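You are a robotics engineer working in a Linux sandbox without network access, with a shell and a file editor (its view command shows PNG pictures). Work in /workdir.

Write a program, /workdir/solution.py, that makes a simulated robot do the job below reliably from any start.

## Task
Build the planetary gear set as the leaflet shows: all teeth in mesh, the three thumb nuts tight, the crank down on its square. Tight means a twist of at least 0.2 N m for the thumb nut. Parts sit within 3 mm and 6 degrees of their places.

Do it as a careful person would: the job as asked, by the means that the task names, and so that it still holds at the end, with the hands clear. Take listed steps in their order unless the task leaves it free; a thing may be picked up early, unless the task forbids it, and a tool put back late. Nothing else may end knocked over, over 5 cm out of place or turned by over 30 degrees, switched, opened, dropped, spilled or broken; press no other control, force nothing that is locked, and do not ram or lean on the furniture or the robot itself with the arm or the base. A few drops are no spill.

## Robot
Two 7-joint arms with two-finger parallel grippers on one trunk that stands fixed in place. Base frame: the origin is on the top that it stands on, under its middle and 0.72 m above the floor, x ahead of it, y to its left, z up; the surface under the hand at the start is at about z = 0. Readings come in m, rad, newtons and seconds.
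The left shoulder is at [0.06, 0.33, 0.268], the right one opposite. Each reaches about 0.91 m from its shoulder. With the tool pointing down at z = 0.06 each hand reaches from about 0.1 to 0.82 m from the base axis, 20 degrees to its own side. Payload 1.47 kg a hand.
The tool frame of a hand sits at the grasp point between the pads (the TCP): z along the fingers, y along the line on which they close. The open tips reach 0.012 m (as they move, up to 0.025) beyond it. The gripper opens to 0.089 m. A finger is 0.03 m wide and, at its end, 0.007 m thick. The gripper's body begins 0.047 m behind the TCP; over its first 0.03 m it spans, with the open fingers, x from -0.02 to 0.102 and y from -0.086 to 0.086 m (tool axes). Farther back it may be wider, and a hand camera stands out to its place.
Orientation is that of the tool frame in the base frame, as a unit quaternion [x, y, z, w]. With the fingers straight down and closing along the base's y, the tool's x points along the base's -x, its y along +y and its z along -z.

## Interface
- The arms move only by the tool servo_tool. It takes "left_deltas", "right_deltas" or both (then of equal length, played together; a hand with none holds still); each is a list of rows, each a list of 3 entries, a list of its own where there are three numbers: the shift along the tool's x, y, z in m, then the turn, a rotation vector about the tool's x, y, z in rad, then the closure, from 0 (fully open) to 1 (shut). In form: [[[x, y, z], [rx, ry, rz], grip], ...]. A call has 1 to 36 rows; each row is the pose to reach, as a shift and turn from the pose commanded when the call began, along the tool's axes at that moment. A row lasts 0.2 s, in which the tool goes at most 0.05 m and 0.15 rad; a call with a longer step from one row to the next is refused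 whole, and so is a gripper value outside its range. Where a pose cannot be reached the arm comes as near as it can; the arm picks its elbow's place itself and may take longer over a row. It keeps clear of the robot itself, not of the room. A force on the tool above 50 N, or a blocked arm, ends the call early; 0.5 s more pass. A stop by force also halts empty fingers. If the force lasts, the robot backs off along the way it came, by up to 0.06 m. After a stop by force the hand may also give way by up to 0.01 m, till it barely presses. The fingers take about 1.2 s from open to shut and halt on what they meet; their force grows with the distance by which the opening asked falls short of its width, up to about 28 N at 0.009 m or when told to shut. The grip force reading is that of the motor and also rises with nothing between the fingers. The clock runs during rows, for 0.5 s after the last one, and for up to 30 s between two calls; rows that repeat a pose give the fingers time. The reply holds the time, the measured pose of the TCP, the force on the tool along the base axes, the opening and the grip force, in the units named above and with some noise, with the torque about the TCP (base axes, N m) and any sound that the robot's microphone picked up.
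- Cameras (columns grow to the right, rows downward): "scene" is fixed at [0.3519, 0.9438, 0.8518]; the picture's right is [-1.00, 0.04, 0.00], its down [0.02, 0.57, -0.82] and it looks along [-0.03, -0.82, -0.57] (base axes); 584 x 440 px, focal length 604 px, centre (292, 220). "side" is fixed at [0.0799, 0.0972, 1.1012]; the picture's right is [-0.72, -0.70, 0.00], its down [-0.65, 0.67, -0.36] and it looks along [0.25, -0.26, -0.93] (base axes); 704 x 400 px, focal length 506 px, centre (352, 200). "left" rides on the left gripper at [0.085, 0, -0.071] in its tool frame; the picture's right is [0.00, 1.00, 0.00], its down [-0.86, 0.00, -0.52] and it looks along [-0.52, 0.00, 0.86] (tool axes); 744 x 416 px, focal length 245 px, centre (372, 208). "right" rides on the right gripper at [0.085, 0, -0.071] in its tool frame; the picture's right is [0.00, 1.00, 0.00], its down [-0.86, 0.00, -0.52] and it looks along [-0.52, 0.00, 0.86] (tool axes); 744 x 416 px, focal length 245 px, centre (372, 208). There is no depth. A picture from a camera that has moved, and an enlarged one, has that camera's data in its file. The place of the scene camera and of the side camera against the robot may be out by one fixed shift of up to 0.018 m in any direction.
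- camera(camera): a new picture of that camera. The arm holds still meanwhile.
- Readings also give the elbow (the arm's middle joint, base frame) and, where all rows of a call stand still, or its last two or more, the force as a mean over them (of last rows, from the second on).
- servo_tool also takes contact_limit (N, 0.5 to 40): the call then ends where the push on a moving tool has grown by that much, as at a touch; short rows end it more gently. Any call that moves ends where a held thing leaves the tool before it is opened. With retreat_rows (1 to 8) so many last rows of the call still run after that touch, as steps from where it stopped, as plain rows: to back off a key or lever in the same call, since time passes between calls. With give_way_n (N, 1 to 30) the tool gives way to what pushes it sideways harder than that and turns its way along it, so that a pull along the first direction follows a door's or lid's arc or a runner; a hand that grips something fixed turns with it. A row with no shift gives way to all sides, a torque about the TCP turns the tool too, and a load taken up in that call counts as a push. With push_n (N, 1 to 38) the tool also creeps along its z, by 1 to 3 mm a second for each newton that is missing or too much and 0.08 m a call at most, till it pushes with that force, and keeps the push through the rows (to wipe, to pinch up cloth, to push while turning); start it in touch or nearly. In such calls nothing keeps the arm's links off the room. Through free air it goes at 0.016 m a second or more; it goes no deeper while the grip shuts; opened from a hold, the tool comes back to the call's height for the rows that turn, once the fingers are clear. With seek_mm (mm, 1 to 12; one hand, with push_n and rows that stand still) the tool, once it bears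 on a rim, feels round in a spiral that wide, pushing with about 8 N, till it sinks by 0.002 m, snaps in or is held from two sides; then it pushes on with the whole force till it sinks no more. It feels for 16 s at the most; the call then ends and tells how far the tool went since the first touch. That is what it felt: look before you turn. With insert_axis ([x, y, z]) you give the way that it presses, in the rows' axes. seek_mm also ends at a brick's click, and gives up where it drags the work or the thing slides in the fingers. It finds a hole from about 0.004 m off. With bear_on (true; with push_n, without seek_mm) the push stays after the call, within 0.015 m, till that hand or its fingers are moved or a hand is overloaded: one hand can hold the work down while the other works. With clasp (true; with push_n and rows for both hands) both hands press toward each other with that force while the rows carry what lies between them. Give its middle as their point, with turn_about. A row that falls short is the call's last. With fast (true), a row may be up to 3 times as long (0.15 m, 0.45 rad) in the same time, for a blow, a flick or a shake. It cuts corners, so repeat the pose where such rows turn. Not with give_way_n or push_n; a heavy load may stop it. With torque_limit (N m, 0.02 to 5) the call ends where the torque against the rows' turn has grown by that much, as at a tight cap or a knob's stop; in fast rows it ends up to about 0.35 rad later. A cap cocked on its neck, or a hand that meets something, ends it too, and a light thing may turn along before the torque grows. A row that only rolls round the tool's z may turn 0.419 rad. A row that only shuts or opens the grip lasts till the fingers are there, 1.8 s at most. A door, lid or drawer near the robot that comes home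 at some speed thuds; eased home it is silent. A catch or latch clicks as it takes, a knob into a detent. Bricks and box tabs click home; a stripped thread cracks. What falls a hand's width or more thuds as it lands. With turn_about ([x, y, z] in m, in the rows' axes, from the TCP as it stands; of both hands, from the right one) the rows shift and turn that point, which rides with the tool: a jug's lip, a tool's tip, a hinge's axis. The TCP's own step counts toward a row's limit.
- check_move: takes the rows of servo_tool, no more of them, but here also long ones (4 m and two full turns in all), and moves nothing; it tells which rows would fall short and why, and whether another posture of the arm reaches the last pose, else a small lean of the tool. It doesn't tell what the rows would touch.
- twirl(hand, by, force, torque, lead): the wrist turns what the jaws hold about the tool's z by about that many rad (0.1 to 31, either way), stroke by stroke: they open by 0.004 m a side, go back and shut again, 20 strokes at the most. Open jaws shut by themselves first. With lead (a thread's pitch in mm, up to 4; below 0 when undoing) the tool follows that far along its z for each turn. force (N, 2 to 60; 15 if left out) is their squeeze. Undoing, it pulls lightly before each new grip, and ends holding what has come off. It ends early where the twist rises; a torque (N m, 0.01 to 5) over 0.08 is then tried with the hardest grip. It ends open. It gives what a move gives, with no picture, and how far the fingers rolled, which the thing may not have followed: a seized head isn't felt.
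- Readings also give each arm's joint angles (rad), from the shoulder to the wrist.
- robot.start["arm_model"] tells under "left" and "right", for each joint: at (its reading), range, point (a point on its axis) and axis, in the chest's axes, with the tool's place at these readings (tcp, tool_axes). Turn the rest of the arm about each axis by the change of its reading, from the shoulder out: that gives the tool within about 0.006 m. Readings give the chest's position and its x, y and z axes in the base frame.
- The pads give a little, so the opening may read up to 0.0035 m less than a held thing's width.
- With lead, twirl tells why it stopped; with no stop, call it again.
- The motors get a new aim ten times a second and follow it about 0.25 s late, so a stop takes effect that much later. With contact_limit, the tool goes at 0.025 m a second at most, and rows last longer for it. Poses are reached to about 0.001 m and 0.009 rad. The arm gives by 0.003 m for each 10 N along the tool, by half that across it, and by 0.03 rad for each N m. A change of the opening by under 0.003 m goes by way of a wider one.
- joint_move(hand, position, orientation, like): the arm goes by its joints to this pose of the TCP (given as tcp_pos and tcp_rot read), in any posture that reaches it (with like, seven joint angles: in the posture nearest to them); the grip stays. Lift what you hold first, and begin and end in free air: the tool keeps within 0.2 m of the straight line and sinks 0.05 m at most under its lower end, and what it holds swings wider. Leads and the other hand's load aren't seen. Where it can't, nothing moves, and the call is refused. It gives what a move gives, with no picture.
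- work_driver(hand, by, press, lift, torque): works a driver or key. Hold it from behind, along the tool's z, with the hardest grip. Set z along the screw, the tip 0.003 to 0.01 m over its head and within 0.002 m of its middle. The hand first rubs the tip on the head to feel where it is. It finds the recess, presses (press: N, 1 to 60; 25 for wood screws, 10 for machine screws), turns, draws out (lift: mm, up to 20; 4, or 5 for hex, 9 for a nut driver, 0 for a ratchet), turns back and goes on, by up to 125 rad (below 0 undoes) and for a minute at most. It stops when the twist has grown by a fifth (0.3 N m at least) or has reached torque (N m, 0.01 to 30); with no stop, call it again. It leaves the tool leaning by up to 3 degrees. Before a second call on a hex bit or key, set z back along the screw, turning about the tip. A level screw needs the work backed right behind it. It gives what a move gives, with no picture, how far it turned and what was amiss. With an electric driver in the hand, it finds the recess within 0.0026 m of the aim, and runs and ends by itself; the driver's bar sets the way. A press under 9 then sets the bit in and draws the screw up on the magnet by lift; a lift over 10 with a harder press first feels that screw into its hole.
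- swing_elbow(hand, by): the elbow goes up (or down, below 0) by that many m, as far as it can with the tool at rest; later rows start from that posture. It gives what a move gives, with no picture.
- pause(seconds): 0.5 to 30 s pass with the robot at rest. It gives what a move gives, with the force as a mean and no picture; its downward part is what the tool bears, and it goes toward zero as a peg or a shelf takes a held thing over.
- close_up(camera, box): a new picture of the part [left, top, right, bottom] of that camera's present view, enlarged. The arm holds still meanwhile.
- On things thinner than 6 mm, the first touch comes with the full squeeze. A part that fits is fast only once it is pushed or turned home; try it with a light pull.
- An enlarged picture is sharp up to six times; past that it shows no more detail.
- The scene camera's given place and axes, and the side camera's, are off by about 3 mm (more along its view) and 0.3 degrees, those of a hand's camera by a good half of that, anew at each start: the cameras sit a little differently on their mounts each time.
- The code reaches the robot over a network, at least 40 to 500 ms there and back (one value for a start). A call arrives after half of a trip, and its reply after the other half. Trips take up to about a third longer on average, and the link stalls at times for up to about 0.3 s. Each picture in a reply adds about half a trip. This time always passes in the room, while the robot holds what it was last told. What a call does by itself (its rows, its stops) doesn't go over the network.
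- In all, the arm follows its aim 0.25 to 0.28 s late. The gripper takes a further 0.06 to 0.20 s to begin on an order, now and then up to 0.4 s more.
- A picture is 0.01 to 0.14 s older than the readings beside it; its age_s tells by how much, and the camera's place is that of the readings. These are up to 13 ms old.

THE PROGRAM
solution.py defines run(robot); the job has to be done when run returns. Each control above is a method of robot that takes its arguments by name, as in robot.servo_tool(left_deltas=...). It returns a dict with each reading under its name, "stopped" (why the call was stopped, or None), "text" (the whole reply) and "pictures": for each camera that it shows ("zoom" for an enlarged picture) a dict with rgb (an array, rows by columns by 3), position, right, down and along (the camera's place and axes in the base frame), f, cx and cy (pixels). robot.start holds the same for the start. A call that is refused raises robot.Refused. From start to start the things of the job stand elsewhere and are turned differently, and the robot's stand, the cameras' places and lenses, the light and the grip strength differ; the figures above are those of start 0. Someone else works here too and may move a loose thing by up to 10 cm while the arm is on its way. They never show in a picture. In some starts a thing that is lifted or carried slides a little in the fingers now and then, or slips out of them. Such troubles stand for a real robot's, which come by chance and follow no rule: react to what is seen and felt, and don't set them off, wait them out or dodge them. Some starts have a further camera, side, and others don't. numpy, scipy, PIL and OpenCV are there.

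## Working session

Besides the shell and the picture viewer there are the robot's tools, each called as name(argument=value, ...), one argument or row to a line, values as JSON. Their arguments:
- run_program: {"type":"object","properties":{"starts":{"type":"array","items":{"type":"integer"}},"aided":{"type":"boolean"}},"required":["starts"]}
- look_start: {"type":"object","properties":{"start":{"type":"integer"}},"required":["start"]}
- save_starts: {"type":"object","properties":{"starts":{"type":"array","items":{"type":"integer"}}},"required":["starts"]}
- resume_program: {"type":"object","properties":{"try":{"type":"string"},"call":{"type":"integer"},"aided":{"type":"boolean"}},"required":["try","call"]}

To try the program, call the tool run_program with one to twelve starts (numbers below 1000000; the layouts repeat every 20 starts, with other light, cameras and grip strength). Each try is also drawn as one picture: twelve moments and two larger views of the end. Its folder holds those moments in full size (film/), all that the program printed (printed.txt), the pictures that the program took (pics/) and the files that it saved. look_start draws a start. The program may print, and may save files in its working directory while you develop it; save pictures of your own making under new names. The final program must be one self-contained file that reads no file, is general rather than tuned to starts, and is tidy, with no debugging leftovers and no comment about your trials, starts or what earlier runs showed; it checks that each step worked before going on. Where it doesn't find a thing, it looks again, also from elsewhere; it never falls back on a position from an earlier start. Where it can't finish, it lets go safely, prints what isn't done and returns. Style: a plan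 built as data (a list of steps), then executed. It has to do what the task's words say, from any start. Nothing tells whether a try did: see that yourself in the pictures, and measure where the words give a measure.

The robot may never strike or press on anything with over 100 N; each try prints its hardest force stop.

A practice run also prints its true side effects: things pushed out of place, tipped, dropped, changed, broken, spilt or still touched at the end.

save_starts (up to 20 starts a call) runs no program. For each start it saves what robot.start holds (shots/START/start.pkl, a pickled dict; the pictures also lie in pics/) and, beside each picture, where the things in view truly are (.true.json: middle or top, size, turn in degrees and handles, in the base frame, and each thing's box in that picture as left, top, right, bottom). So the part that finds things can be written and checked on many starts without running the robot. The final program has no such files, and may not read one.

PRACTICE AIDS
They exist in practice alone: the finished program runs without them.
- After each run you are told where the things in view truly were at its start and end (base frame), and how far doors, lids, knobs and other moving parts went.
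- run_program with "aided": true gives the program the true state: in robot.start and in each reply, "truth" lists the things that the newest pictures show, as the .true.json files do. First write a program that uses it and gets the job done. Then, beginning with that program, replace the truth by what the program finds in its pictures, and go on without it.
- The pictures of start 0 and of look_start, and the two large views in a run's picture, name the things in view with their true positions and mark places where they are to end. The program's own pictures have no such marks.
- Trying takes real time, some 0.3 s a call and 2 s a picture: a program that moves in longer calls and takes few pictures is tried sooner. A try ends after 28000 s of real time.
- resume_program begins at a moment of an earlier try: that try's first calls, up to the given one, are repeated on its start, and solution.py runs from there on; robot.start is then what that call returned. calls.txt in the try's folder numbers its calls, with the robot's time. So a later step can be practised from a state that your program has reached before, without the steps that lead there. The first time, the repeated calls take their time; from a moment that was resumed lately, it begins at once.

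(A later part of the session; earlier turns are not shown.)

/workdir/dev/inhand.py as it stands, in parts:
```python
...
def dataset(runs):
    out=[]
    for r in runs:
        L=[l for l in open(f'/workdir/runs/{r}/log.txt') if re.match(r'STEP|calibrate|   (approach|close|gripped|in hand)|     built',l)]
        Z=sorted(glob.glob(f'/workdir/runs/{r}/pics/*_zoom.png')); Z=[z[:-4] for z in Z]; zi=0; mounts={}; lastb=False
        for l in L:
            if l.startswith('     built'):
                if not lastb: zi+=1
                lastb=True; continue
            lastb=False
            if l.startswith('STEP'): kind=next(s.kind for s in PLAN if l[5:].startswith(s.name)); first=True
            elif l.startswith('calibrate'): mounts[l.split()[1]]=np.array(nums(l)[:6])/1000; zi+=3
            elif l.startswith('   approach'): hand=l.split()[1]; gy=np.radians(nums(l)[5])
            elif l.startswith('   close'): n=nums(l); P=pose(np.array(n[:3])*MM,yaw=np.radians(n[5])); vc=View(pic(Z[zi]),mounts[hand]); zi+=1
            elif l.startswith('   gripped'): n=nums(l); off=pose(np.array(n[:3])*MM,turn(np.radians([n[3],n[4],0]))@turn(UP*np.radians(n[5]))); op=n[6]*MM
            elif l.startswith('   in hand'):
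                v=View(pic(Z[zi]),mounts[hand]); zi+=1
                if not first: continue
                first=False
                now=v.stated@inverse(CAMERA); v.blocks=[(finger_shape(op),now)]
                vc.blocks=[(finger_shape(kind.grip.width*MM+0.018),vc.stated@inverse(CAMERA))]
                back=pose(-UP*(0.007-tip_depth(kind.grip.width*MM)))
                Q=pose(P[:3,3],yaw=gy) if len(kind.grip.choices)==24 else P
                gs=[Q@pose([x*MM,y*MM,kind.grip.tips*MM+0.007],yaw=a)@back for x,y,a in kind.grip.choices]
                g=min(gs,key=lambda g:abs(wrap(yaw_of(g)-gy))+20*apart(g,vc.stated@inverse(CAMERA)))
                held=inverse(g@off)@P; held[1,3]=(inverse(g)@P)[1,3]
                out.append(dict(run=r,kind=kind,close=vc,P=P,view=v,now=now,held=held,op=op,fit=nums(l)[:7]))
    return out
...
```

```bash
cd /workdir && cat src/e_find.py
```

```text
# ---------------------------------------------------------------- finding things on the mat

BENCH = np.array([[-0.02, -0.72], [0.8, 0.62]])
RESTING = (5 * MM, 5 * MM, 0, 0, 0, 0.15)
ADRIFT = (5 * MM, 5 * MM, 5 * MM, 0.2, 0.2, 0.2)
FINE = (3, 2, 1.2, 0.8)
SURE = 0.38


def on_bench(points):
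    return ((points[..., :2] > BENCH[0]) & (points[..., :2] < BENCH[1])).all(-1)


def silhouette(view, shape, place, window=None):
    """The pixels that the shape covers, in the whole picture or in a window (left, top, right, bottom) of it."""
    left, top, right, bottom = (0, 0, *view.rgb.shape[1::-1]) if window is None else window
    mask = np.zeros((bottom - top, right - left), np.uint8)
    pixels = np.clip(view.project(apply(place, shape.vertices))[0] - (left, top), -2000, 2000)
    for some in np.split(np.round(pixels * 16).astype(np.int32), np.cumsum([len(c) for c in shape.corners])[:-1]):
        cv2.fillConvexPoly(mask, cv2.convexHull(some), 1, cv2.LINE_8, 4)
    return mask > 0


def colour_masks(view):
    """Sorts the pixels by how they differ from the green mat around them."""
    if view.masks is None:
        r, g, b = np.moveaxis(np.log(cv2.GaussianBlur(view.rgb.astype(np.float32), (0, 0), 0.8) + 6), -1, 0)
        tint = np.dstack([r - g, b - g, g])
        seen = np.ones(g.shape, bool)
        for shape, place in view.blocks:
            seen &= ~silhouette(view, shape, place)
        mat = seen & on_bench(view.lift(np.dstack(np.indices(g.shape)[::-1]), 0)) & (g > np.percentile(g, 90) - 1.1)
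        mat &= (np.abs(r - b) < 0.2) & (g - 0.6 * r - 0.4 * b > 0.07)
        usual = np.median(tint[mat], axis=0) if mat.any() else np.median(tint, axis=(0, 1))
        change = tint - usual
        for _ in range(3):
            mat = seen & (np.linalg.norm(change[..., :2], axis=-1) < 0.05) & (np.abs(change[..., 2]) < 0.8)
            known = cv2.resize(np.dstack([tint - usual, np.ones_like(g)]) * mat[..., None], None, fx=0.125, fy=0.125,
                               interpolation=cv2.INTER_AREA)
            known = cv2.resize(cv2.GaussianBlur(known, (0, 0), 2.5), g.shape[::-1])
            change = tint - usual - known[..., :3] / (known[..., 3:] + 0.02)
        red, blue, light = np.moveaxis(change, -1, 0)
        other = seen & (np.hypot(np.hypot(red, blue), 0.08 * light) > 0.08)
        masks = {"red": (red > 0.45) & (blue > -0.2), "blue": blue - red > 0.22, "yellow": (blue < -0.14) & (red > 0.08)}
        grey = ~(masks["red"] | masks["blue"] | masks["yellow"])
        masks.update(pale=grey & (light > 0.05), dark=grey & (light < 0.1), other=other)
        view.masks = {name: mask & other for name, mask in masks.items()} | {"mat": seen & ~other, "seen": seen}
    return view.masks


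def blobs(view, colour):
    """Patches that are mostly of that colour: (window, mask in the window)."""
    masks = colour_masks(view)
    for mask in (masks["other"], masks[colour]):
        _, labels, stats, _ = cv2.connectedComponentsWithStats(mask.astype(np.uint8), connectivity=4)
        for label in np.flatnonzero(stats[1:, 4] > 30) + 1:
            x, y, width, height, area = stats[label]
            room = 4 + max(width, height) // 3
            window = (max(x - room, 0), max(y - room, 0),
                      min(x + width + room, mask.shape[1]), min(y + height + room, mask.shape[0]))
            cut = np.s_[window[1]:window[3], window[0]:window[2]]
            patch = labels[cut] == label
            if (patch & masks[colour][cut]).sum() > 0.35 * area:
                yield window, patch


def overlay_blob(view, shape, rest, window, patch):
    """Slides the resting shape over the mat till it covers the patch; returns the overlap and the pose."""
    middle, target = apply(rest, shape.middle), cv2.GaussianBlur(patch.astype(np.float32), (0, 0), 1.5)
    pixel = np.argwhere(patch).mean(0)[::-1] + window[:2]
    for last in (False, False, True):
        place = shifted(rest, view.lift(pixel, middle[2]) - middle)
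        cover = silhouette(view, shape, place, window)
        if not on_bench(place[:3, 3]) or not 0.4 < cover.sum() / patch.sum() < 2.5:
            return 0.0, place
        if not last:
            match = cv2.filter2D(target, -1, cover.astype(np.float32), borderType=cv2.BORDER_CONSTANT)
            pixel += cv2.minMaxLoc(match)[3] - np.array(patch.shape[::-1]) // 2
    return (cover & patch).sum() / (cover | patch).sum(), place


def refit(views, shape, place, others=(), reaches=FINE, sigma=RESTING, pivot=None, start=np.zeros(6)):
    """Fits a thing's pose to the edges in the views.

    It shifts and turns along the pivot's axes (those of the base, at its middle) wherever sigma isn't zero.
    """
    free, sigma = np.flatnonzero(sigma), np.array(sigma)
    pivot = pose(apply(place, shape.middle)) if pivot is None else pivot

    def moved(values):
        return nudged(pivot, values @ np.eye(6)[free]) @ inverse(pivot) @ place

    fit = fit_edges(lambda values: [(view, view.frame, shape, moved(values), others) for view in views],
                    sigma[free], reaches, np.array(start)[free])
    return moved(fit.values), fit


def best_fit(trials):
    return max(trials, key=lambda trial: trial[1].support)


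@dataclass(eq=False)
class Thing:
    kind: Kind
    place: np.ndarray
    merit: float = 0.0

    @property
    def middle(self):
        return apply(self.place, self.kind.shape.middle)

    @property
    def corners(self):
        return apply(self.place, self.kind.shape.vertices)

    @property
    def upright(self):
        return tilt_of(self.place) < 0.1

    def near(self, other, reach=0.018):
        return length((self.middle - other.middle)[:2]) < reach

    def gap_to(self, other):
        return self.kind.shape.gap(apply(inverse(self.place), other.corners)).min()


def spot(view, kinds, fallen=False):
    """The things of these kinds that the view shows; with fallen, also those that lie over."""
    found = []
    for kind in kinds:
        reaches = (10, 6, *FINE) if kind is PLATE else FINE
        for window, patch in blobs(view, kind.colour):
            for rests in kind.rests(fallen):
                if not any(overlay_blob(view, kind.shape, rest, window, patch)[0] for rest in rests[:12:6]):
                    continue
                tried = [overlay_blob(view, kind.shape, rest, window, patch) for rest in rests]
                tried.sort(key=lambda trial: -trial[0])
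                for overlap, place in tried[:4]:
                    if overlap > max(0.5, tried[0][0] - 0.06):
                        place, fit = refit([view], kind.shape, place, reaches=reaches)
                        found.append(Thing(kind, place, overlap * fit.support * (1 if tilt_of(place) < 0.1 else 0.93)))
    return distinct(found)


def distinct(things, reach=0.018):
    """Of things that claim the same spot, only the best. Parts may lie on one another, and inside the ring."""
    def rivals(thing, better):
        alike = thing.kind.colour == better.kind.colour or thing.merit <= SURE
        return alike and thing.near(better, reach) and (thing.kind is RING) == (better.kind is RING)

    kept = []
    for thing in sorted(things, key=lambda thing: -thing.merit):
        if not any(rivals(thing, better) for better in kept):
            kept.append(thing)
    return kept


def clues(view, colour, known):
    """For each pixel: 1 where the colour shows unexplained, -1 where a thing of that colour can't be, else 0."""
    masks = colour_masks(view)
    covered, explained = np.zeros((2, *masks["seen"].shape), bool)
    for thing in known:
        outline = cv2.dilate(silhouette(view, thing.kind.shape, thing.place).astype(np.uint8), np.ones((5, 5))) > 0
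        explained[outline] = thing.kind.colour == colour
        covered |= outline & (thing.kind is not PLATE)
    return (masks["seen"] * np.where(masks[colour], ~explained, covered - 1.0)).astype(np.float32)


def hunt(views, kind, known, count=4000):
    """Poses, at any height and tilt, in which such a part would fill the unexplained patches of its colour; best first.

    Random guesses are scored in all views at once; the best of each place and attitude is kept and varied again.
    """
    dice, shape, maps = np.random.default_rng(0), kind.shape, [clues(view, kind.colour, known) for view in views]
    body = shape.filling - shape.middle
    halo = (shape.radius + 4 * MM) * np.array([heading(k * TAU / 16) for k in range(16)])

    def score(middles, turns):
        points = middles[:, None] + body @ turns.as_matrix().transpose(0, 2, 1)
        total = -1.0 * (points[..., 2].min(1) < -2 * MM)
        for view, clue in zip(views, maps):
            within, around = (sample(clue, pixels) * view.inside(pixels)
                              for pixels, _ in map(view.project, (points, middles[:, None] + halo)))
            total += within.mean(1) - np.maximum(around, 0).mean(1)
        return total

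    seeds = [view.lift(np.argwhere(clue > 0)[:, ::-1], dice.uniform(0, 0.09, (clue > 0).sum()))
             for view, clue in zip(views, maps)]
    seeds = np.vstack([some[on_bench(some)] for some in seeds])
    if not len(seeds):
        return []
    turns = Rotation.from_rotvec(dice.normal(size=(count, 3)) * dice.choice([0.2, 1.3], (count, 1)))
    turns = turns * Rotation.from_rotvec(dice.uniform(0, TAU, (count, 1)) * UP)
    middles = dice.choice(seeds, count) - turns.apply(dice.choice(body, count))
    for step in np.geomspace(12 * MM, 1 * MM, 12):
        scores = score(middles, turns)
        order = np.argsort(-scores)
        niches = np.round(np.c_[middles[:, :2] / max(0.025, shape.radius), 1.3 * turns.apply(UP)])[order]
        best = order[np.sort(np.unique(niches, axis=0, return_index=True)[1])][:200]
        found = [(middles[k], turns[k], scores[k]) for k in best]
        parents = np.r_[best, best[(len(best) * dice.random(count) ** 3).astype(int)]]
        change = dice.normal(0, step, (len(parents), 6)) * dice.random((len(parents), 1))
        change[:len(best)] = 0
        middles = middles[parents] + change[:, :3]
        turns = Rotation.from_rotvec(change[:, 3:] * 1.5 / shape.radius) * turns[parents]
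    return [Thing(kind, pose(middle, rotation.as_matrix()) @ pose(-shape.middle), merit)
            for middle, rotation, merit in found if merit > 0.5]


def find_leaflets(views):
    """Searches the bench for pale leaning boards with the mat before and beside their foot."""
    across = np.linspace(-0.2, 0.2, 11)
    board = np.array([(0.149 * up, y, 0.265 * up) for up in (0.04, 0.3) for y in across])
    beside = [(x, side * y, 0) for x, side, y in product((0.01, 0.03), (-1, 1), (0.22, 0.235))]
    ground = np.array([(-0.01, y, 0) for y in across] + beside)
    spots = np.array([(x, y, 0) for x in np.arange(0.3, BENCH[1, 0], 0.008) for y in np.arange(-0.6, 0.85, 0.008)])
    score = np.ones(len(spots))
    for points, colour in ((board, "pale"), (ground, "mat")):
        hits, looks = np.zeros((2, len(spots), len(points)))
        for view in views:
            pixels, masks = view.project(spots[:, None] + points)[0], colour_masks(view)
            seen = view.inside(pixels) * sample(masks["seen"].astype(np.float32), pixels)
            looks += seen
            hits += seen * sample(masks[colour].astype(np.float32), pixels)
        score *= (hits / (looks + 0.2)).mean(1)
    boards = []
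    while score.max() > 0.25:
        best = spots[score.argmax()]
        boards.append(refit(views, LEAFLET, pose(best), reaches=(14, 9, 5, 3))[0])
        score[np.abs(spots[:, 1] - best[1]) < 0.42] = 0
    return boards
```

run_program(
  starts=[518,500,501,502,504,505,506,508,510,512,513,514],
)

```text
start 518: the program ran to its end; ended at 1647 s after 693 calls; force stops 0; side effects: none; picture: runs/028_start518/film.png
truly, at the start (base frame, m): flanged bush middle [0.166, -0.027, 0.018], turned -179.0 degrees; flanged bush middle [0.198, 0.056, 0.018], turned -168.0 degrees; flanged bush middle [0.257, 0.022, 0.018], turned 155.0 degrees; flanged bush middle [0.233, 0.102, 0.018], turned 8.0 degrees; sun gear middle [0.137, -0.142, 0.033], turned -44.0 degrees; planet gear middle [0.454, -0.566, 0.016], turned 174.0 degrees; planet gear middle [0.232, -0.386, 0.016], turned 59.0 degrees; planet gear middle [0.344, -0.349, 0.016], turned 172.0 degrees; ring gear middle [0.386, 0.08, 0.012], turned -90.0 degrees; gear bridge middle [0.498, -0.33, 0.008], turned -55.0 degrees; crank middle [0.34, -0.479, 0.025], turned 71.0 degrees; thumb nut middle [0.083, -0.249, 0.011], turned 171.0 degrees; thumb nut middle [0.334, -0.286, 0.011], turned 172.0 degrees; thumb nut middle [0.223, -0.132, 0.011], turned 70.0 degrees; gear set leaflet middle [0.594, -0.015, 0.133], turned -88.0 degrees
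truly, at the end (base frame, m): flanged bush middle [0.332, -0.098, 0.028], turned -157.0 degrees; flanged bush middle [0.356, -0.14, 0.028], turned 5.0 degrees; flanged bush middle [0.332, -0.182, 0.028], turned 120.0 degrees; flanged bush middle [0.404, -0.14, 0.028], turned -37.0 degrees; sun gear middle [0.357, -0.14, 0.046], turned -29.0 degrees; planet gear middle [0.331, -0.098, 0.029], turned -14.0 degrees; planet gear middle [0.332, -0.181, 0.029], turned 164.0 degrees; planet gear middle [0.404, -0.14, 0.029], turned 165.0 degrees; ring gear middle [0.356, -0.14, 0.022], turned -60.0 degrees; gear bridge middle [0.35, -0.13, 0.054], turned 30.0 degrees; crank middle [0.353, -0.139, 0.088], turned 151.0 degrees; thumb nut middle [0.332, -0.181, 0.063], turned 101.0 degrees; thumb nut middle [0.404, -0.14, 0.063], turned 119.0 degrees; thumb nut middle [0.332, -0.098, 0.063], turned 4.0 degrees; gear set leaflet middle [0.594, -0.015, 0.133], turned -88.0 degrees
bush on the middle pin: stopped in row 8 (left hand): the held thing left the tool; the commanded pose is now the measured one
planet gear 3 in mesh: stopped in row 11 (right hand): the held thing left the tool; the commanded pose is now the measured one
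The gear set is built.

start 500: the program ran to its end; ended at 1168 s after 451 calls; force stops 0; side effects: none; picture: runs/028_start500/film.png
truly, at the start (base frame, m): flanged bush middle [0.315, 0.0, 0.018], turned -146.0 degrees; flanged bush middle [0.267, 0.155, 0.018], turned 23.0 degrees; flanged bush middle [0.284, 0.047, 0.018], turned 19.0 degrees; flanged bush middle [0.13, -0.012, 0.018], turned 174.0 degrees; sun gear middle [0.581, -0.515, 0.033], turned -31.0 degrees; planet gear middle [0.135, -0.089, 0.016], turned 38.0 degrees; planet gear middle [0.414, -0.49, 0.016], turned 174.0 degrees; planet gear middle [0.34, -0.41, 0.016], turned -79.0 degrees; ring gear middle [0.445, 0.065, 0.012], turned -87.0 degrees; gear bridge middle [0.455, -0.35, 0.008], turned -65.0 degrees; crank middle [0.264, -0.507, 0.025], turned -95.0 degrees; thumb nut middle [0.212, -0.063, 0.011], turned -12.0 degrees; thumb nut middle [0.533, -0.109, 0.011], turned -12.0 degrees; thumb nut middle [0.345, -0.305, 0.011], turned 81.0 degrees; gear set leaflet middle [0.665, -0.14, 0.133], turned -90.0 degrees
truly, at the end (base frame, m): flanged bush middle [0.406, -0.139, 0.028], turned -147.0 degrees; flanged bush middle [0.454, -0.14, 0.028], turned 31.0 degrees; flanged bush middle [0.382, -0.181, 0.028], turned 129.0 degrees; sun gear middle [0.407, -0.14, 0.046], turned 15.0 degrees; planet gear middle [0.382, -0.182, 0.029], turned 31.0 degrees; planet gear middle [0.381, -0.098, 0.029], turned -61.0 degrees; planet gear middle [0.455, -0.14, 0.029], turned -60.0 degrees; ring gear middle [0.407, -0.141, 0.022], turned -95.0 degrees; gear bridge middle [0.418, -0.14, 0.054], turned -90.0 degrees; crank middle [0.411, -0.138, 0.088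], turned 15.0 degrees; thumb nut middle [0.382, -0.181, 0.063], turned -51.0 degrees; thumb nut middle [0.382, -0.098, 0.063], turned -107.0 degrees; thumb nut middle [0.454, -0.14, 0.063], turned 72.0 degrees; gear set leaflet middle [0.665, -0.14, 0.133], turned -90.0 degrees
The gear set is built.

start 501: the program ran to its end; ended at 1213 s after 519 calls; force stops 0; side effects: none; picture: runs/028_start501/film.png
truly, at the start (base frame, m): flanged bush middle [0.11, 0.002, 0.018], turned 127.0 degrees; flanged bush middle [0.211, 0.145, 0.018], turned 56.0 degrees; flanged bush middle [0.156, -0.087, 0.018], turned 165.0 degrees; flanged bush middle [0.228, 0.231, 0.018], turned 18.0 degrees; sun gear middle [0.329, -0.409, 0.033], turned 116.0 degrees; planet gear middle [0.42, -0.419, 0.016], turned 66.0 degrees; planet gear middle [0.136, -0.182, 0.016], turned 18.0 degrees; planet gear middle [0.18, -0.396, 0.016], turned -5.0 degrees; ring gear middle [0.421, 0.11, 0.012], turned 104.0 degrees; gear bridge middle [0.441, -0.275, 0.008], turned 45.0 degrees; crank middle [0.532, -0.517, 0.025], turned -6.0 degrees; thumb nut middle [0.329, -0.287, 0.011], turned -130.0 degrees; thumb nut middle [0.206, -0.064, 0.011], turned -89.0 degrees; thumb nut middle [0.159, -0.033, 0.011], turned 91.0 degrees; gear set leaflet middle [0.654, -0.118, 0.133], turned -93.0 degrees; scrap tray middle [0.391, 0.335, 0.018], turned -90.0 degrees
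truly, at the end (base frame, m): flanged bush middle [0.455, -0.14, 0.028], turned 151.0 degrees; flanged bush middle [0.406, -0.14, 0.028], turned 37.0 degrees; flanged bush middle [0.382, -0.098, 0.028], turned -164.0 degrees; flanged bush middle [0.382, -0.181, 0.028], turned -33.0 degrees; sun gear middle [0.407, -0.14, 0.046], turned 165.0 degrees; planet gear middle [0.455, -0.14, 0.029], turned 61.0 degrees; planet gear middle [0.382, -0.099, 0.029], turned 60.0 degrees; planet gear middle [0.382, -0.181, 0.029], turned 90.0 degrees; ring gear middle [0.406, -0.14, 0.022], turned 135.0 degrees; gear bridge middle [0.4, -0.129, 0.054], turned 30.0 degrees; crank middle [0.411, -0.142, 0.088], turned -16.0 degrees; thumb nut middle [0.382, -0.181, 0.063], turned -123.0 degrees; thumb nut middle [0.382, -0.098, 0.063], turned -59.0 degrees; thumb nut middle [0.454, -0.14, 0.063], turned -23.0 degrees; gear set leaflet middle [0.654, -0.118, 0.133], turned -93.0 degrees
The gear set is built.

start 502: the program ran to its end; ended at 1316 s after 492 calls; force stops 0; side effects: none; picture: runs/028_start502/film.png
truly, at the start (base frame, m): flanged bush middle [0.156, 0.22, 0.018], turned 152.0 degrees; flanged bush middle [0.218, 0.016, 0.018], turned -146.0 degrees; flanged bush middle [0.313, -0.188, 0.018], turned 167.0 degrees; flanged bush middle [0.313, 0.374, 0.018], turned -66.0 degrees; sun gear middle [0.142, -0.138, 0.033], turned -6.0 degrees; planet gear middle [0.265, -0.375, 0.016], turned 69.0 degrees; planet gear middle [0.399, -0.127, 0.016], turned -142.0 degrees; planet gear middle [0.357, -0.287, 0.016], turned 81.0 degrees; ring gear middle [0.399, 0.217, 0.012], turned -103.0 degrees; gear bridge middle [0.188, -0.257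, 0.008], turned -93.0 degrees; crank middle [0.358, -0.408, 0.025], turned -93.0 degrees; thumb nut middle [0.162, 0.122, 0.011], turned 73.0 degrees; thumb nut middle [0.266, -0.136, 0.011], turned -34.0 degrees; thumb nut middle [0.475, -0.118, 0.011], turned -90.0 degrees; gear set leaflet middle [0.621, -0.004, 0.133], turned -91.0 degrees; scrap tray middle [0.341, 0.485, 0.018], turned -90.0 degrees
truly, at the end (base frame, m): flanged bush middle [0.332, -0.032, 0.028], turned 112.0 degrees; flanged bush middle [0.404, 0.01, 0.028], turned -128.0 degrees; flanged bush middle [0.356, 0.01, 0.028], turned 167.0 degrees; flanged bush middle [0.333, 0.052, 0.028], turned -177.0 degrees; sun gear middle [0.356, 0.01, 0.046], turned 28.0 degrees; planet gear middle [0.332, -0.032, 0.029], turned 136.0 degrees; planet gear middle [0.403, 0.01, 0.029], turned 136.0 degrees; planet gear middle [0.333, 0.052, 0.029], turned -165.0 degrees; ring gear middle [0.356, 0.011, 0.022], turned -119.0 degrees; gear bridge middle [0.367, 0.01, 0.054], turned -90.0 degrees; crank middle [0.36, 0.012, 0.088], turned 28.0 degrees; thumb nut middle [0.332, 0.052, 0.063], turned 80.0 degrees; thumb nut middle [0.404, 0.01, 0.063], turned -85.0 degrees; thumb nut middle [0.332, -0.031, 0.063], turned -114.0 degrees; gear set leaflet middle [0.621, -0.004, 0.133], turned -91.0 degrees
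The gear set is built.

start 504: the program ran to its end; ended at 1255 s after 535 calls; force stops 0; side effects: none; picture: runs/028_start504/film.png
truly, at the start (base frame, m): flanged bush middle [0.246, -0.158, 0.018], turned 153.0 degrees; flanged bush middle [0.262, -0.09, 0.018], turned 16.0 degrees; flanged bush middle [0.183, -0.028, 0.018], turned -27.0 degrees; flanged bush middle [0.172, -0.236, 0.018], turned -66.0 degrees; sun gear middle [0.237, -0.319, 0.033], turned 102.0 degrees; planet gear middle [0.327, -0.405, 0.016], turned -99.0 degrees; planet gear middle [0.352, -0.292, 0.016], turned 51.0 degrees; planet gear middle [0.478, -0.527, 0.016], turned -38.0 degrees; ring gear middle [0.425, 0.12, 0.012], turned 15.0 degrees; gear bridge middle [0.481, -0.32, 0.008], turned -52.0 degrees; crank middle [0.443, -0.421, 0.025], turned 4.0 degrees; thumb nut middle [0.238, 0.064, 0.011], turned 21.0 degrees; thumb nut middle [0.27, -0.208, 0.011], turned 152.0 degrees; thumb nut middle [0.144, -0.187, 0.011], turned -131.0 degrees; gear set leaflet middle [0.673, -0.142, 0.133], turned -90.0 degrees; lower arm middle [0.311, -0.809, 0.067], turned -90.0 degrees
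truly, at the end (base frame, m): flanged bush middle [0.382, -0.099, 0.028], turned 169.0 degrees; flanged bush middle [0.406, -0.14, 0.028], turned 76.0 degrees; flanged bush middle [0.382, -0.181, 0.028], turned -42.0 degrees; flanged bush middle [0.454, -0.14, 0.028], turned -19.0 degrees; sun gear middle [0.406, -0.14, 0.046], turned 121.0 degrees; planet gear middle [0.382, -0.181, 0.029], turned -17.0 degrees; planet gear middle [0.455, -0.14, 0.029], turned 45.0 degrees; planet gear middle [0.382, -0.098, 0.029], turned 104.0 degrees; ring gear middle [0.407, -0.139, 0.022], turned 40.0 degrees; gear bridge middle [0.4, -0.13, 0.054], turned 30.0 degrees; crank middle [0.41, -0.137, 0.088], turned 31.0 degrees; thumb nut middle [0.454, -0.14, 0.063], turned -45.0 degrees; thumb nut middle [0.382, -0.098, 0.063], turned 71.0 degrees; thumb nut middle [0.382, -0.181, 0.063], turned 177.0 degrees; gear set leaflet middle [0.673, -0.142, 0.133], turned -90.0 degrees
The gear set is built.

start 505: the program ran to its end; ended at 1319 s after 538 calls; force stops 0; side effects: none; picture: runs/028_start505/film.png
truly, at the start (base frame, m): flanged bush middle [0.22, 0.234, 0.018], turned -19.0 degrees; flanged bush middle [0.241, -0.122, 0.018], turned 60.0 degrees; flanged bush middle [0.27, 0.246, 0.018], turned 51.0 degrees; flanged bush middle [0.273, -0.053, 0.018], turned -52.0 degrees; sun gear middle [0.257, -0.306, 0.033], turned -132.0 degrees; planet gear middle [0.422, -0.535, 0.016], turned -40.0 degrees; planet gear middle [0.147, -0.105, 0.016], turned -27.0 degrees; planet gear middle [0.385, -0.428, 0.016], turned -179.0 degrees; ring gear middle [0.429, 0.052, 0.012], turned 20.0 degrees; gear bridge middle [0.405, -0.307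, 0.008], turned 88.0 degrees; crank middle [0.532, -0.486, 0.025], turned -171.0 degrees; thumb nut middle [0.284, 0.009, 0.011], turned 151.0 degrees; thumb nut middle [0.127, 0.106, 0.011], turned 67.0 degrees; thumb nut middle [0.215, 0.02, 0.011], turned -124.0 degrees; gear set leaflet middle [0.665, -0.14, 0.133], turned -90.0 degrees; scrap tray middle [0.391, 0.335, 0.018], turned -90.0 degrees
truly, at the end (base frame, m): flanged bush middle [0.382, -0.181, 0.028], turned -63.0 degrees; flanged bush middle [0.454, -0.14, 0.028], turned 105.0 degrees; flanged bush middle [0.382, -0.099, 0.028], turned -8.0 degrees; flanged bush middle [0.406, -0.14, 0.028], turned -54.0 degrees; sun gear middle [0.407, -0.14, 0.046], turned -119.0 degrees; planet gear middle [0.382, -0.181, 0.029], turned 73.0 degrees; planet gear middle [0.453, -0.14, 0.029], turned 44.0 degrees; planet gear middle [0.383, -0.099, 0.029], turned -49.0 degrees; ring gear middle [0.407, -0.14, 0.022], turned -71.0 degrees; gear bridge middle [0.4, -0.151, 0.054], turned 150.0 degrees; crank middle [0.403, -0.138, 0.088], turned 151.0 degrees; thumb nut middle [0.382, -0.181, 0.063], turned 113.0 degrees; thumb nut middle [0.382, -0.098, 0.063], turned 78.0 degrees; thumb nut middle [0.454, -0.14, 0.063], turned 164.0 degrees; gear set leaflet middle [0.665, -0.14, 0.133], turned -90.0 degrees
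planet gear 3 in mesh: stopped in row 1 (right hand): the held thing left the tool; the commanded pose is now the measured one
The gear set is built.

start 506: the program ran to its end; ended at 1118 s after 479 calls; force stops 0; side effects: none; picture: runs/028_start506/film.png
truly, at the start (base frame, m): flanged bush middle [0.295, 0.094, 0.018], turned -38.0 degrees; flanged bush middle [0.218, 0.079, 0.018], turned 178.0 degrees; flanged bush middle [0.207, -0.039, 0.018], turned -9.0 degrees; flanged bush middle [0.199, 0.178, 0.018], turned 125.0 degrees; sun gear middle [0.517, -0.445, 0.033], turned -179.0 degrees; planet gear middle [0.388, -0.422, 0.016], turned 170.0 degrees; planet gear middle [0.317, -0.295, 0.016], turned -49.0 degrees; planet gear middle [0.516, -0.34, 0.016], turned -9.0 degrees; ring gear middle [0.452, 0.217, 0.012], turned -95.0 degrees; gear bridge middle [0.511, -0.219, 0.008], turned -60.0 degrees; crank middle [0.228, -0.149, 0.025], turned 57.0 degrees; thumb nut middle [0.254, -0.062, 0.011], turned -2.0 degrees; thumb nut middle [0.519, 0.074, 0.011], turned -56.0 degrees; thumb nut middle [0.143, -0.264, 0.011], turned -128.0 degrees; gear set leaflet middle [0.665, -0.04, 0.133], turned -90.0 degrees; scrap tray middle [0.391, 0.435, 0.018], turned -90.0 degrees
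truly, at the end (base frame, m): flanged bush middle [0.406, -0.04, 0.028], turned -52.0 degrees; flanged bush middle [0.454, -0.04, 0.028], turned -142.0 degrees; flanged bush middle [0.382, 0.002, 0.028], turned 4.0 degrees; flanged bush middle [0.382, -0.081, 0.028], turned 95.0 degrees; sun gear middle [0.407, -0.04, 0.046], turned -120.0 degrees; planet gear middle [0.453, -0.04, 0.029], turned 165.0 degrees; planet gear middle [0.382, -0.081, 0.029], turned -15.0 degrees; planet gear middle [0.382, 0.002, 0.029], turned 105.0 degrees; ring gear middle [0.405, -0.04, 0.022], turned 140.0 degrees; gear bridge middle [0.419, -0.04, 0.054], turned -90.0 degrees; crank middle [0.411, -0.042, 0.088], turned -30.0 degrees; thumb nut middle [0.454, -0.04, 0.063], turned -69.0 degrees; thumb nut middle [0.382, 0.002, 0.063], turned -65.0 degrees; thumb nut middle [0.382, -0.082, 0.063], turned -139.0 degrees; gear set leaflet middle [0.665, -0.04, 0.133], turned -90.0 degrees
The gear set is built.

start 508: the program ran to its end; ended at 1349 s after 478 calls; force stops 0; side effects: none; picture: runs/028_start508/film.png
truly, at the start (base frame, m): flanged bush middle [0.181, 0.263, 0.018], turned 149.0 degrees; flanged bush middle [0.301, 0.241, 0.018], turned 67.0 degrees; flanged bush middle [0.237, 0.287, 0.018], turned -9.0 degrees; flanged bush middle [0.307, 0.351, 0.018], turned 13.0 degrees; sun gear middle [0.215, 0.089, 0.033], turned 55.0 degrees; planet gear middle [0.362, -0.235, 0.016], turned -113.0 degrees; planet gear middle [0.384, -0.142, 0.016], turned -83.0 degrees; planet gear middle [0.285, -0.13, 0.016], turned -74.0 degrees; ring gear middle [0.458, 0.266, 0.012], turned -86.0 degrees; gear bridge middle [0.509, -0.216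, 0.008], turned -82.0 degrees; crank middle [0.423, -0.39, 0.025], turned -158.0 degrees; thumb nut middle [0.204, -0.065, 0.011], turned -150.0 degrees; thumb nut middle [0.14, 0.191, 0.011], turned 167.0 degrees; thumb nut middle [0.257, -0.022, 0.011], turned 94.0 degrees; gear set leaflet middle [0.665, 0.01, 0.133], turned -90.0 degrees; scrap tray middle [0.391, 0.485, 0.018], turned -90.0 degrees
truly, at the end (base frame, m): flanged bush middle [0.382, 0.052, 0.028], turned 113.0 degrees; flanged bush middle [0.406, 0.01, 0.028], turned 80.0 degrees; flanged bush middle [0.382, -0.031, 0.028], turned -32.0 degrees; flanged bush middle [0.455, 0.01, 0.028], turned -9.0 degrees; sun gear middle [0.407, 0.011, 0.046], turned 28.0 degrees; planet gear middle [0.455, 0.01, 0.029], turned -136.0 degrees; planet gear middle [0.382, 0.052, 0.029], turned -164.0 degrees; planet gear middle [0.382, -0.031, 0.029], turned -42.0 degrees; ring gear middle [0.406, 0.009, 0.022], turned -40.0 degrees; gear bridge middle [0.418, 0.011, 0.054], turned -90.0 degrees; crank middle [0.403, 0.008, 0.088], turned -152.0 degrees; thumb nut middle [0.382, 0.052, 0.063], turned -127.0 degrees; thumb nut middle [0.382, -0.031, 0.063], turned 174.0 degrees; thumb nut middle [0.454, 0.01, 0.063], turned 27.0 degrees; gear set leaflet middle [0.665, 0.01, 0.133], turned -90.0 degrees
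The gear set is built.

start 510: the program ran to its end; ended at 1359 s after 577 calls; force stops 0; side effects: none; picture: runs/028_start510/film.png
truly, at the start (base frame, m): flanged bush middle [0.215, 0.394, 0.018], turned 90.0 degrees; flanged bush middle [0.424, 0.08, 0.018], turned 152.0 degrees; flanged bush middle [0.076, 0.026, 0.018], turned -13.0 degrees; flanged bush middle [0.151, 0.155, 0.018], turned -96.0 degrees; sun gear middle [0.079, -0.088, 0.033], turned -124.0 degrees; planet gear middle [0.094, -0.183, 0.016], turned 2.0 degrees; planet gear middle [0.256, -0.277, 0.016], turned -90.0 degrees; planet gear middle [0.48, -0.345, 0.016], turned -171.0 degrees; ring gear middle [0.314, 0.236, 0.012], turned -83.0 degrees; gear bridge middle [0.411, -0.169, 0.008], turned -60.0 degrees; crank middle [0.292, -0.189, 0.025], turned 46.0 degrees; thumb nut middle [0.198, -0.102, 0.011], turned -52.0 degrees; thumb nut middle [0.188, -0.196, 0.011], turned 117.0 degrees; thumb nut middle [0.413, -0.057, 0.011], turned -175.0 degrees; gear set leaflet middle [0.565, 0.01, 0.133], turned -90.0 degrees
truly, at the end (base frame, m): flanged bush middle [0.282, -0.032, 0.028], turned 151.0 degrees; flanged bush middle [0.306, 0.01, 0.028], turned -78.0 degrees; flanged bush middle [0.282, 0.052, 0.028], turned -80.0 degrees; sun gear middle [0.306, 0.009, 0.046], turned -90.0 degrees; planet gear middle [0.354, 0.01, 0.029], turned -45.0 degrees; planet gear middle [0.283, 0.052, 0.029], turned -74.0 degrees; planet gear middle [0.283, -0.031, 0.029], turned -108.0 degrees; ring gear middle [0.306, 0.01, 0.022], turned -110.0 degrees; gear bridge middle [0.318, 0.01, 0.054], turned -90.0 degrees; crank middle [0.306, 0.013, 0.088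], turned 90.0 degrees; thumb nut middle [0.282, -0.031, 0.063], turned -63.0 degrees; thumb nut middle [0.282, 0.052, 0.063], turned 124.0 degrees; thumb nut middle [0.354, 0.01, 0.063], turned -175.0 degrees; lower arm middle [0.211, -0.659, 0.067], turned -90.0 degrees; gear set leaflet middle [0.565, 0.01, 0.133], turned -90.0 degrees; arm turret middle [0.086, -0.651, 0.028], turned -90.0 degrees
thumb nut on stud 1: the thumb nut is no longer there
The gear set is built.

start 512: the program ran to its end; ended at 1245 s after 539 calls; force stops 0; side effects: none; picture: runs/028_start512/film.png
truly, at the start (base frame, m): flanged bush middle [0.239, -0.069, 0.018], turned 60.0 degrees; flanged bush middle [0.115, 0.061, 0.018], turned -54.0 degrees; flanged bush middle [0.136, -0.122, 0.018], turned 67.0 degrees; flanged bush middle [0.278, -0.173, 0.018], turned 156.0 degrees; sun gear middle [0.347, -0.352, 0.033], turned -82.0 degrees; planet gear middle [0.235, -0.323, 0.016], turned -38.0 degrees; planet gear middle [0.247, -0.422, 0.016], turned -127.0 degrees; planet gear middle [0.206, -0.179, 0.016], turned 85.0 degrees; ring gear middle [0.431, 0.075, 0.012], turned -102.0 degrees; gear bridge middle [0.468, -0.347, 0.008], turned -38.0 degrees; crank middle [0.453, -0.476, 0.025], turned -160.0 degrees; thumb nut middle [0.16, 0.151, 0.011], turned -169.0 degrees; thumb nut middle [0.19, -0.005, 0.011], turned -138.0 degrees; thumb nut middle [0.369, -0.544, 0.011], turned -58.0 degrees; gear set leaflet middle [0.665, -0.14, 0.133], turned -90.0 degrees
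truly, at the end (base frame, m): flanged bush middle [0.406, -0.14, 0.028], turned 52.0 degrees; flanged bush middle [0.454, -0.14, 0.028], turned 22.0 degrees; flanged bush middle [0.382, -0.181, 0.028], turned 54.0 degrees; flanged bush middle [0.382, -0.099, 0.028], turned 127.0 degrees; sun gear middle [0.406, -0.14, 0.046], turned -48.0 degrees; planet gear middle [0.381, -0.099, 0.029], turned 37.0 degrees; planet gear middle [0.383, -0.181, 0.029], turned -57.0 degrees; planet gear middle [0.453, -0.139, 0.029], turned 155.0 degrees; ring gear middle [0.405, -0.14, 0.022], turned -172.0 degrees; gear bridge middle [0.401, -0.13, 0.054], turned 30.0 degrees; crank middle [0.404, -0.143, 0.088], turned -138.0 degrees; thumb nut middle [0.382, -0.098, 0.063], turned -162.0 degrees; thumb nut middle [0.454, -0.14, 0.063], turned 140.0 degrees; thumb nut middle [0.382, -0.182, 0.063], turned -3.0 degrees; gear set leaflet middle [0.665, -0.14, 0.133], turned -90.0 degrees
The gear set is built.

start 513: the program ran to its end; ended at 1330 s after 520 calls; force stops 0; side effects: none; picture: runs/028_start513/film.png
truly, at the start (base frame, m): flanged bush middle [0.261, 0.074, 0.018], turned -177.0 degrees; flanged bush middle [0.273, -0.04, 0.018], turned -24.0 degrees; flanged bush middle [0.303, 0.302, 0.018], turned 126.0 degrees; flanged bush middle [0.524, -0.043, 0.018], turned 110.0 degrees; sun gear middle [0.165, -0.034, 0.033], turned -40.0 degrees; planet gear middle [0.344, -0.449, 0.016], turned -156.0 degrees; planet gear middle [0.264, -0.359, 0.016], turned -178.0 degrees; planet gear middle [0.416, -0.23, 0.016], turned 143.0 degrees; ring gear middle [0.426, 0.179, 0.012], turned -88.0 degrees; gear bridge middle [0.189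, -0.171, 0.008], turned 49.0 degrees; crank middle [0.559, -0.377, 0.025], turned 43.0 degrees; thumb nut middle [0.119, 0.23, 0.011], turned 152.0 degrees; thumb nut middle [0.057, 0.069, 0.011], turned -59.0 degrees; thumb nut middle [0.249, 0.123, 0.011], turned -83.0 degrees
truly, at the end (base frame, m): flanged bush middle [0.382, 0.002, 0.028], turned -173.0 degrees; flanged bush middle [0.454, -0.04, 0.028], turned -9.0 degrees; flanged bush middle [0.382, -0.081, 0.028], turned 35.0 degrees; flanged bush middle [0.406, -0.04, 0.028], turned 171.0 degrees; sun gear middle [0.406, -0.04, 0.046], turned -15.0 degrees; planet gear middle [0.382, 0.001, 0.029], turned -28.0 degrees; planet gear middle [0.383, -0.081, 0.029], turned -90.0 degrees; planet gear middle [0.454, -0.039, 0.029], turned 124.0 degrees; ring gear middle [0.405, -0.039, 0.022], turned -54.0 degrees; gear bridge middle [0.4, -0.03, 0.054], turned 30.0 degrees; crank middle [0.403, -0.039, 0.088], turned 165.0 degrees; thumb nut middle [0.382, -0.081, 0.063], turned 72.0 degrees; thumb nut middle [0.382, 0.002, 0.063], turned -51.0 degrees; thumb nut middle [0.454, -0.04, 0.063], turned -76.0 degrees; gear set leaflet middle [0.663, -0.106, 0.133], turned -92.0 degrees
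The gear set is built.

start 514: the program ran to its end; ended at 1319 s after 520 calls; force stops 0; side effects: none; picture: runs/028_start514/film.png
truly, at the start (base frame, m): flanged bush middle [0.212, 0.206, 0.018], turned 161.0 degrees; flanged bush middle [0.476, 0.14, 0.018], turned -94.0 degrees; flanged bush middle [0.222, 0.086, 0.018], turned -169.0 degrees; flanged bush middle [0.118, 0.194, 0.018], turned 5.0 degrees; sun gear middle [0.336, -0.165, 0.033], turned -176.0 degrees; planet gear middle [0.25, -0.141, 0.016], turned 127.0 degrees; planet gear middle [0.08, -0.179, 0.016], turned -105.0 degrees; planet gear middle [0.253, -0.251, 0.016], turned -38.0 degrees; ring gear middle [0.404, 0.27, 0.012], turned 97.0 degrees; gear bridge middle [0.461, -0.169, 0.008], turned -60.0 degrees; crank middle [0.545, -0.286, 0.025], turned -16.0 degrees; thumb nut middle [0.187, 0.314, 0.011], turned -110.0 degrees; thumb nut middle [0.121, 0.106, 0.011], turned 1.0 degrees; thumb nut middle [0.179, -0.097, 0.011], turned -18.0 degrees; gear set leaflet middle [0.615, 0.01, 0.133], turned -90.0 degrees; scrap tray middle [0.341, 0.485, 0.018], turned -90.0 degrees
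truly, at the end (base frame, m): flanged bush middle [0.332, 0.052, 0.028], turned 171.0 degrees; flanged bush middle [0.404, 0.011, 0.028], turned -155.0 degrees; flanged bush middle [0.356, 0.01, 0.028], turned 143.0 degrees; flanged bush middle [0.332, -0.032, 0.028], turned -56.0 degrees; sun gear middle [0.357, 0.01, 0.046], turned -166.0 degrees; planet gear middle [0.403, 0.011, 0.029], turned 93.0 degrees; planet gear middle [0.332, -0.032, 0.029], turned -30.0 degrees; planet gear middle [0.332, 0.051, 0.029], turned -28.0 degrees; ring gear middle [0.356, 0.01, 0.022], turned 66.0 degrees; gear bridge middle [0.368, 0.009, 0.054], turned -90.0 degrees; crank middle [0.355, 0.015, 0.088], turned 104.0 degrees; thumb nut middle [0.332, -0.031, 0.063], turned 153.0 degrees; thumb nut middle [0.332, 0.052, 0.063], turned 7.0 degrees; thumb nut middle [0.404, 0.01, 0.063], turned 24.0 degrees; gear set leaflet middle [0.615, 0.01, 0.133], turned -90.0 degrees
The gear set is built.
```

View /workdir/runs/028_start510/film.png

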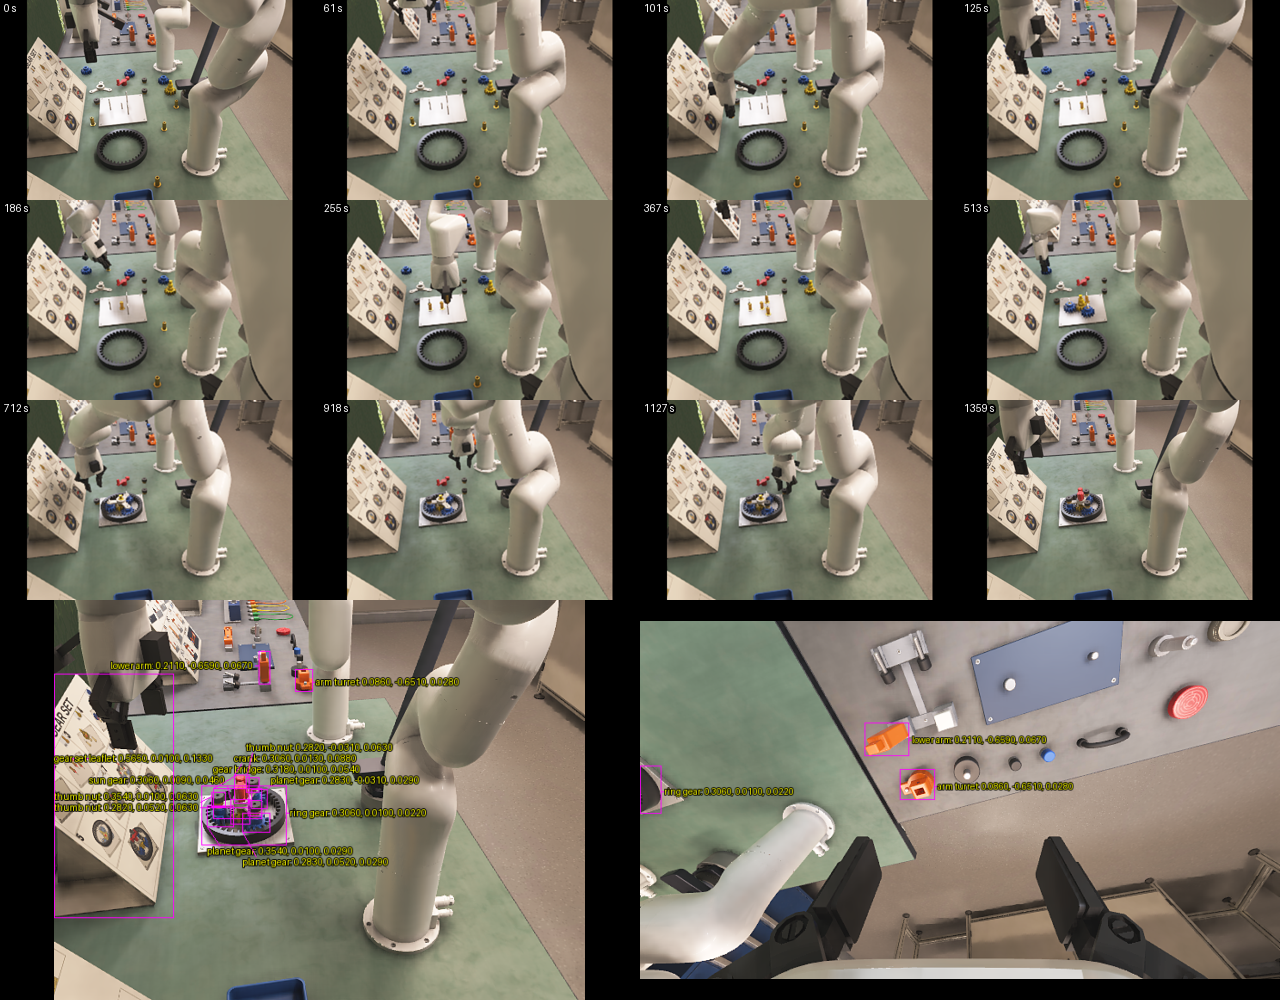

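```bash
cd /workdir && cp solution.py keep/solution_028_final.py && ls runs/028_start510 runs/028_start510/film && ls runs/028_start510/pics | wc -l && ls runs/028_start510/pics | tail -6 && cat runs/028_start510/printed.txt
```

```text
runs/028_start510:
calls.txt
film
film.png
pics
printed.txt
solution.py

runs/028_start510/film:
00_0s.png
01_61s.png
02_101s.png
03_125s.png
04_186s.png
05_255s.png
06_367s.png
07_513s.png
08_712s.png
09_918s.png
10_1127s.png
11_1359s.png
226
615_zoom.json
615_zoom.png
616_left.json
616_left.png
627_zoom.json
627_zoom.png
thumb nut on stud 1: the thumb nut is no longer there
The gear set is built.
```

```bash
cd /workdir && cat > /tmp/m.py <<'E'
import glob, cv2, numpy as np, sys
run=sys.argv[1]
ims=[]
for d in sorted(glob.glob(f'/workdir/runs/{run}_start*')):
    f=sorted(glob.glob(d+'/pics/*_zoom.png'), key=lambda p:int(p.split('/')[-1].split('_')[0]))[-1]
    im=cv2.imread(f); h,w=im.shape[:2]
    im=im[:, w//2-int(h*0.6): w//2+int(h*0.6)]
    im=cv2.resize(im,(420,350)); cv2.putText(im,d.split('start')[-1],(5,22),0,0.7,(0,255,255),2); ims.append(im)
while len(ims)%4: ims.append(np.zeros_like(ims[0]))
cv2.imwrite('/tmp/ends.png', np.vstack([np.hstack(ims[i:i+4]) for i in range(0,len(ims),4)]))
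E
./py /tmp/m.py 028
```

```text
(no output)
```

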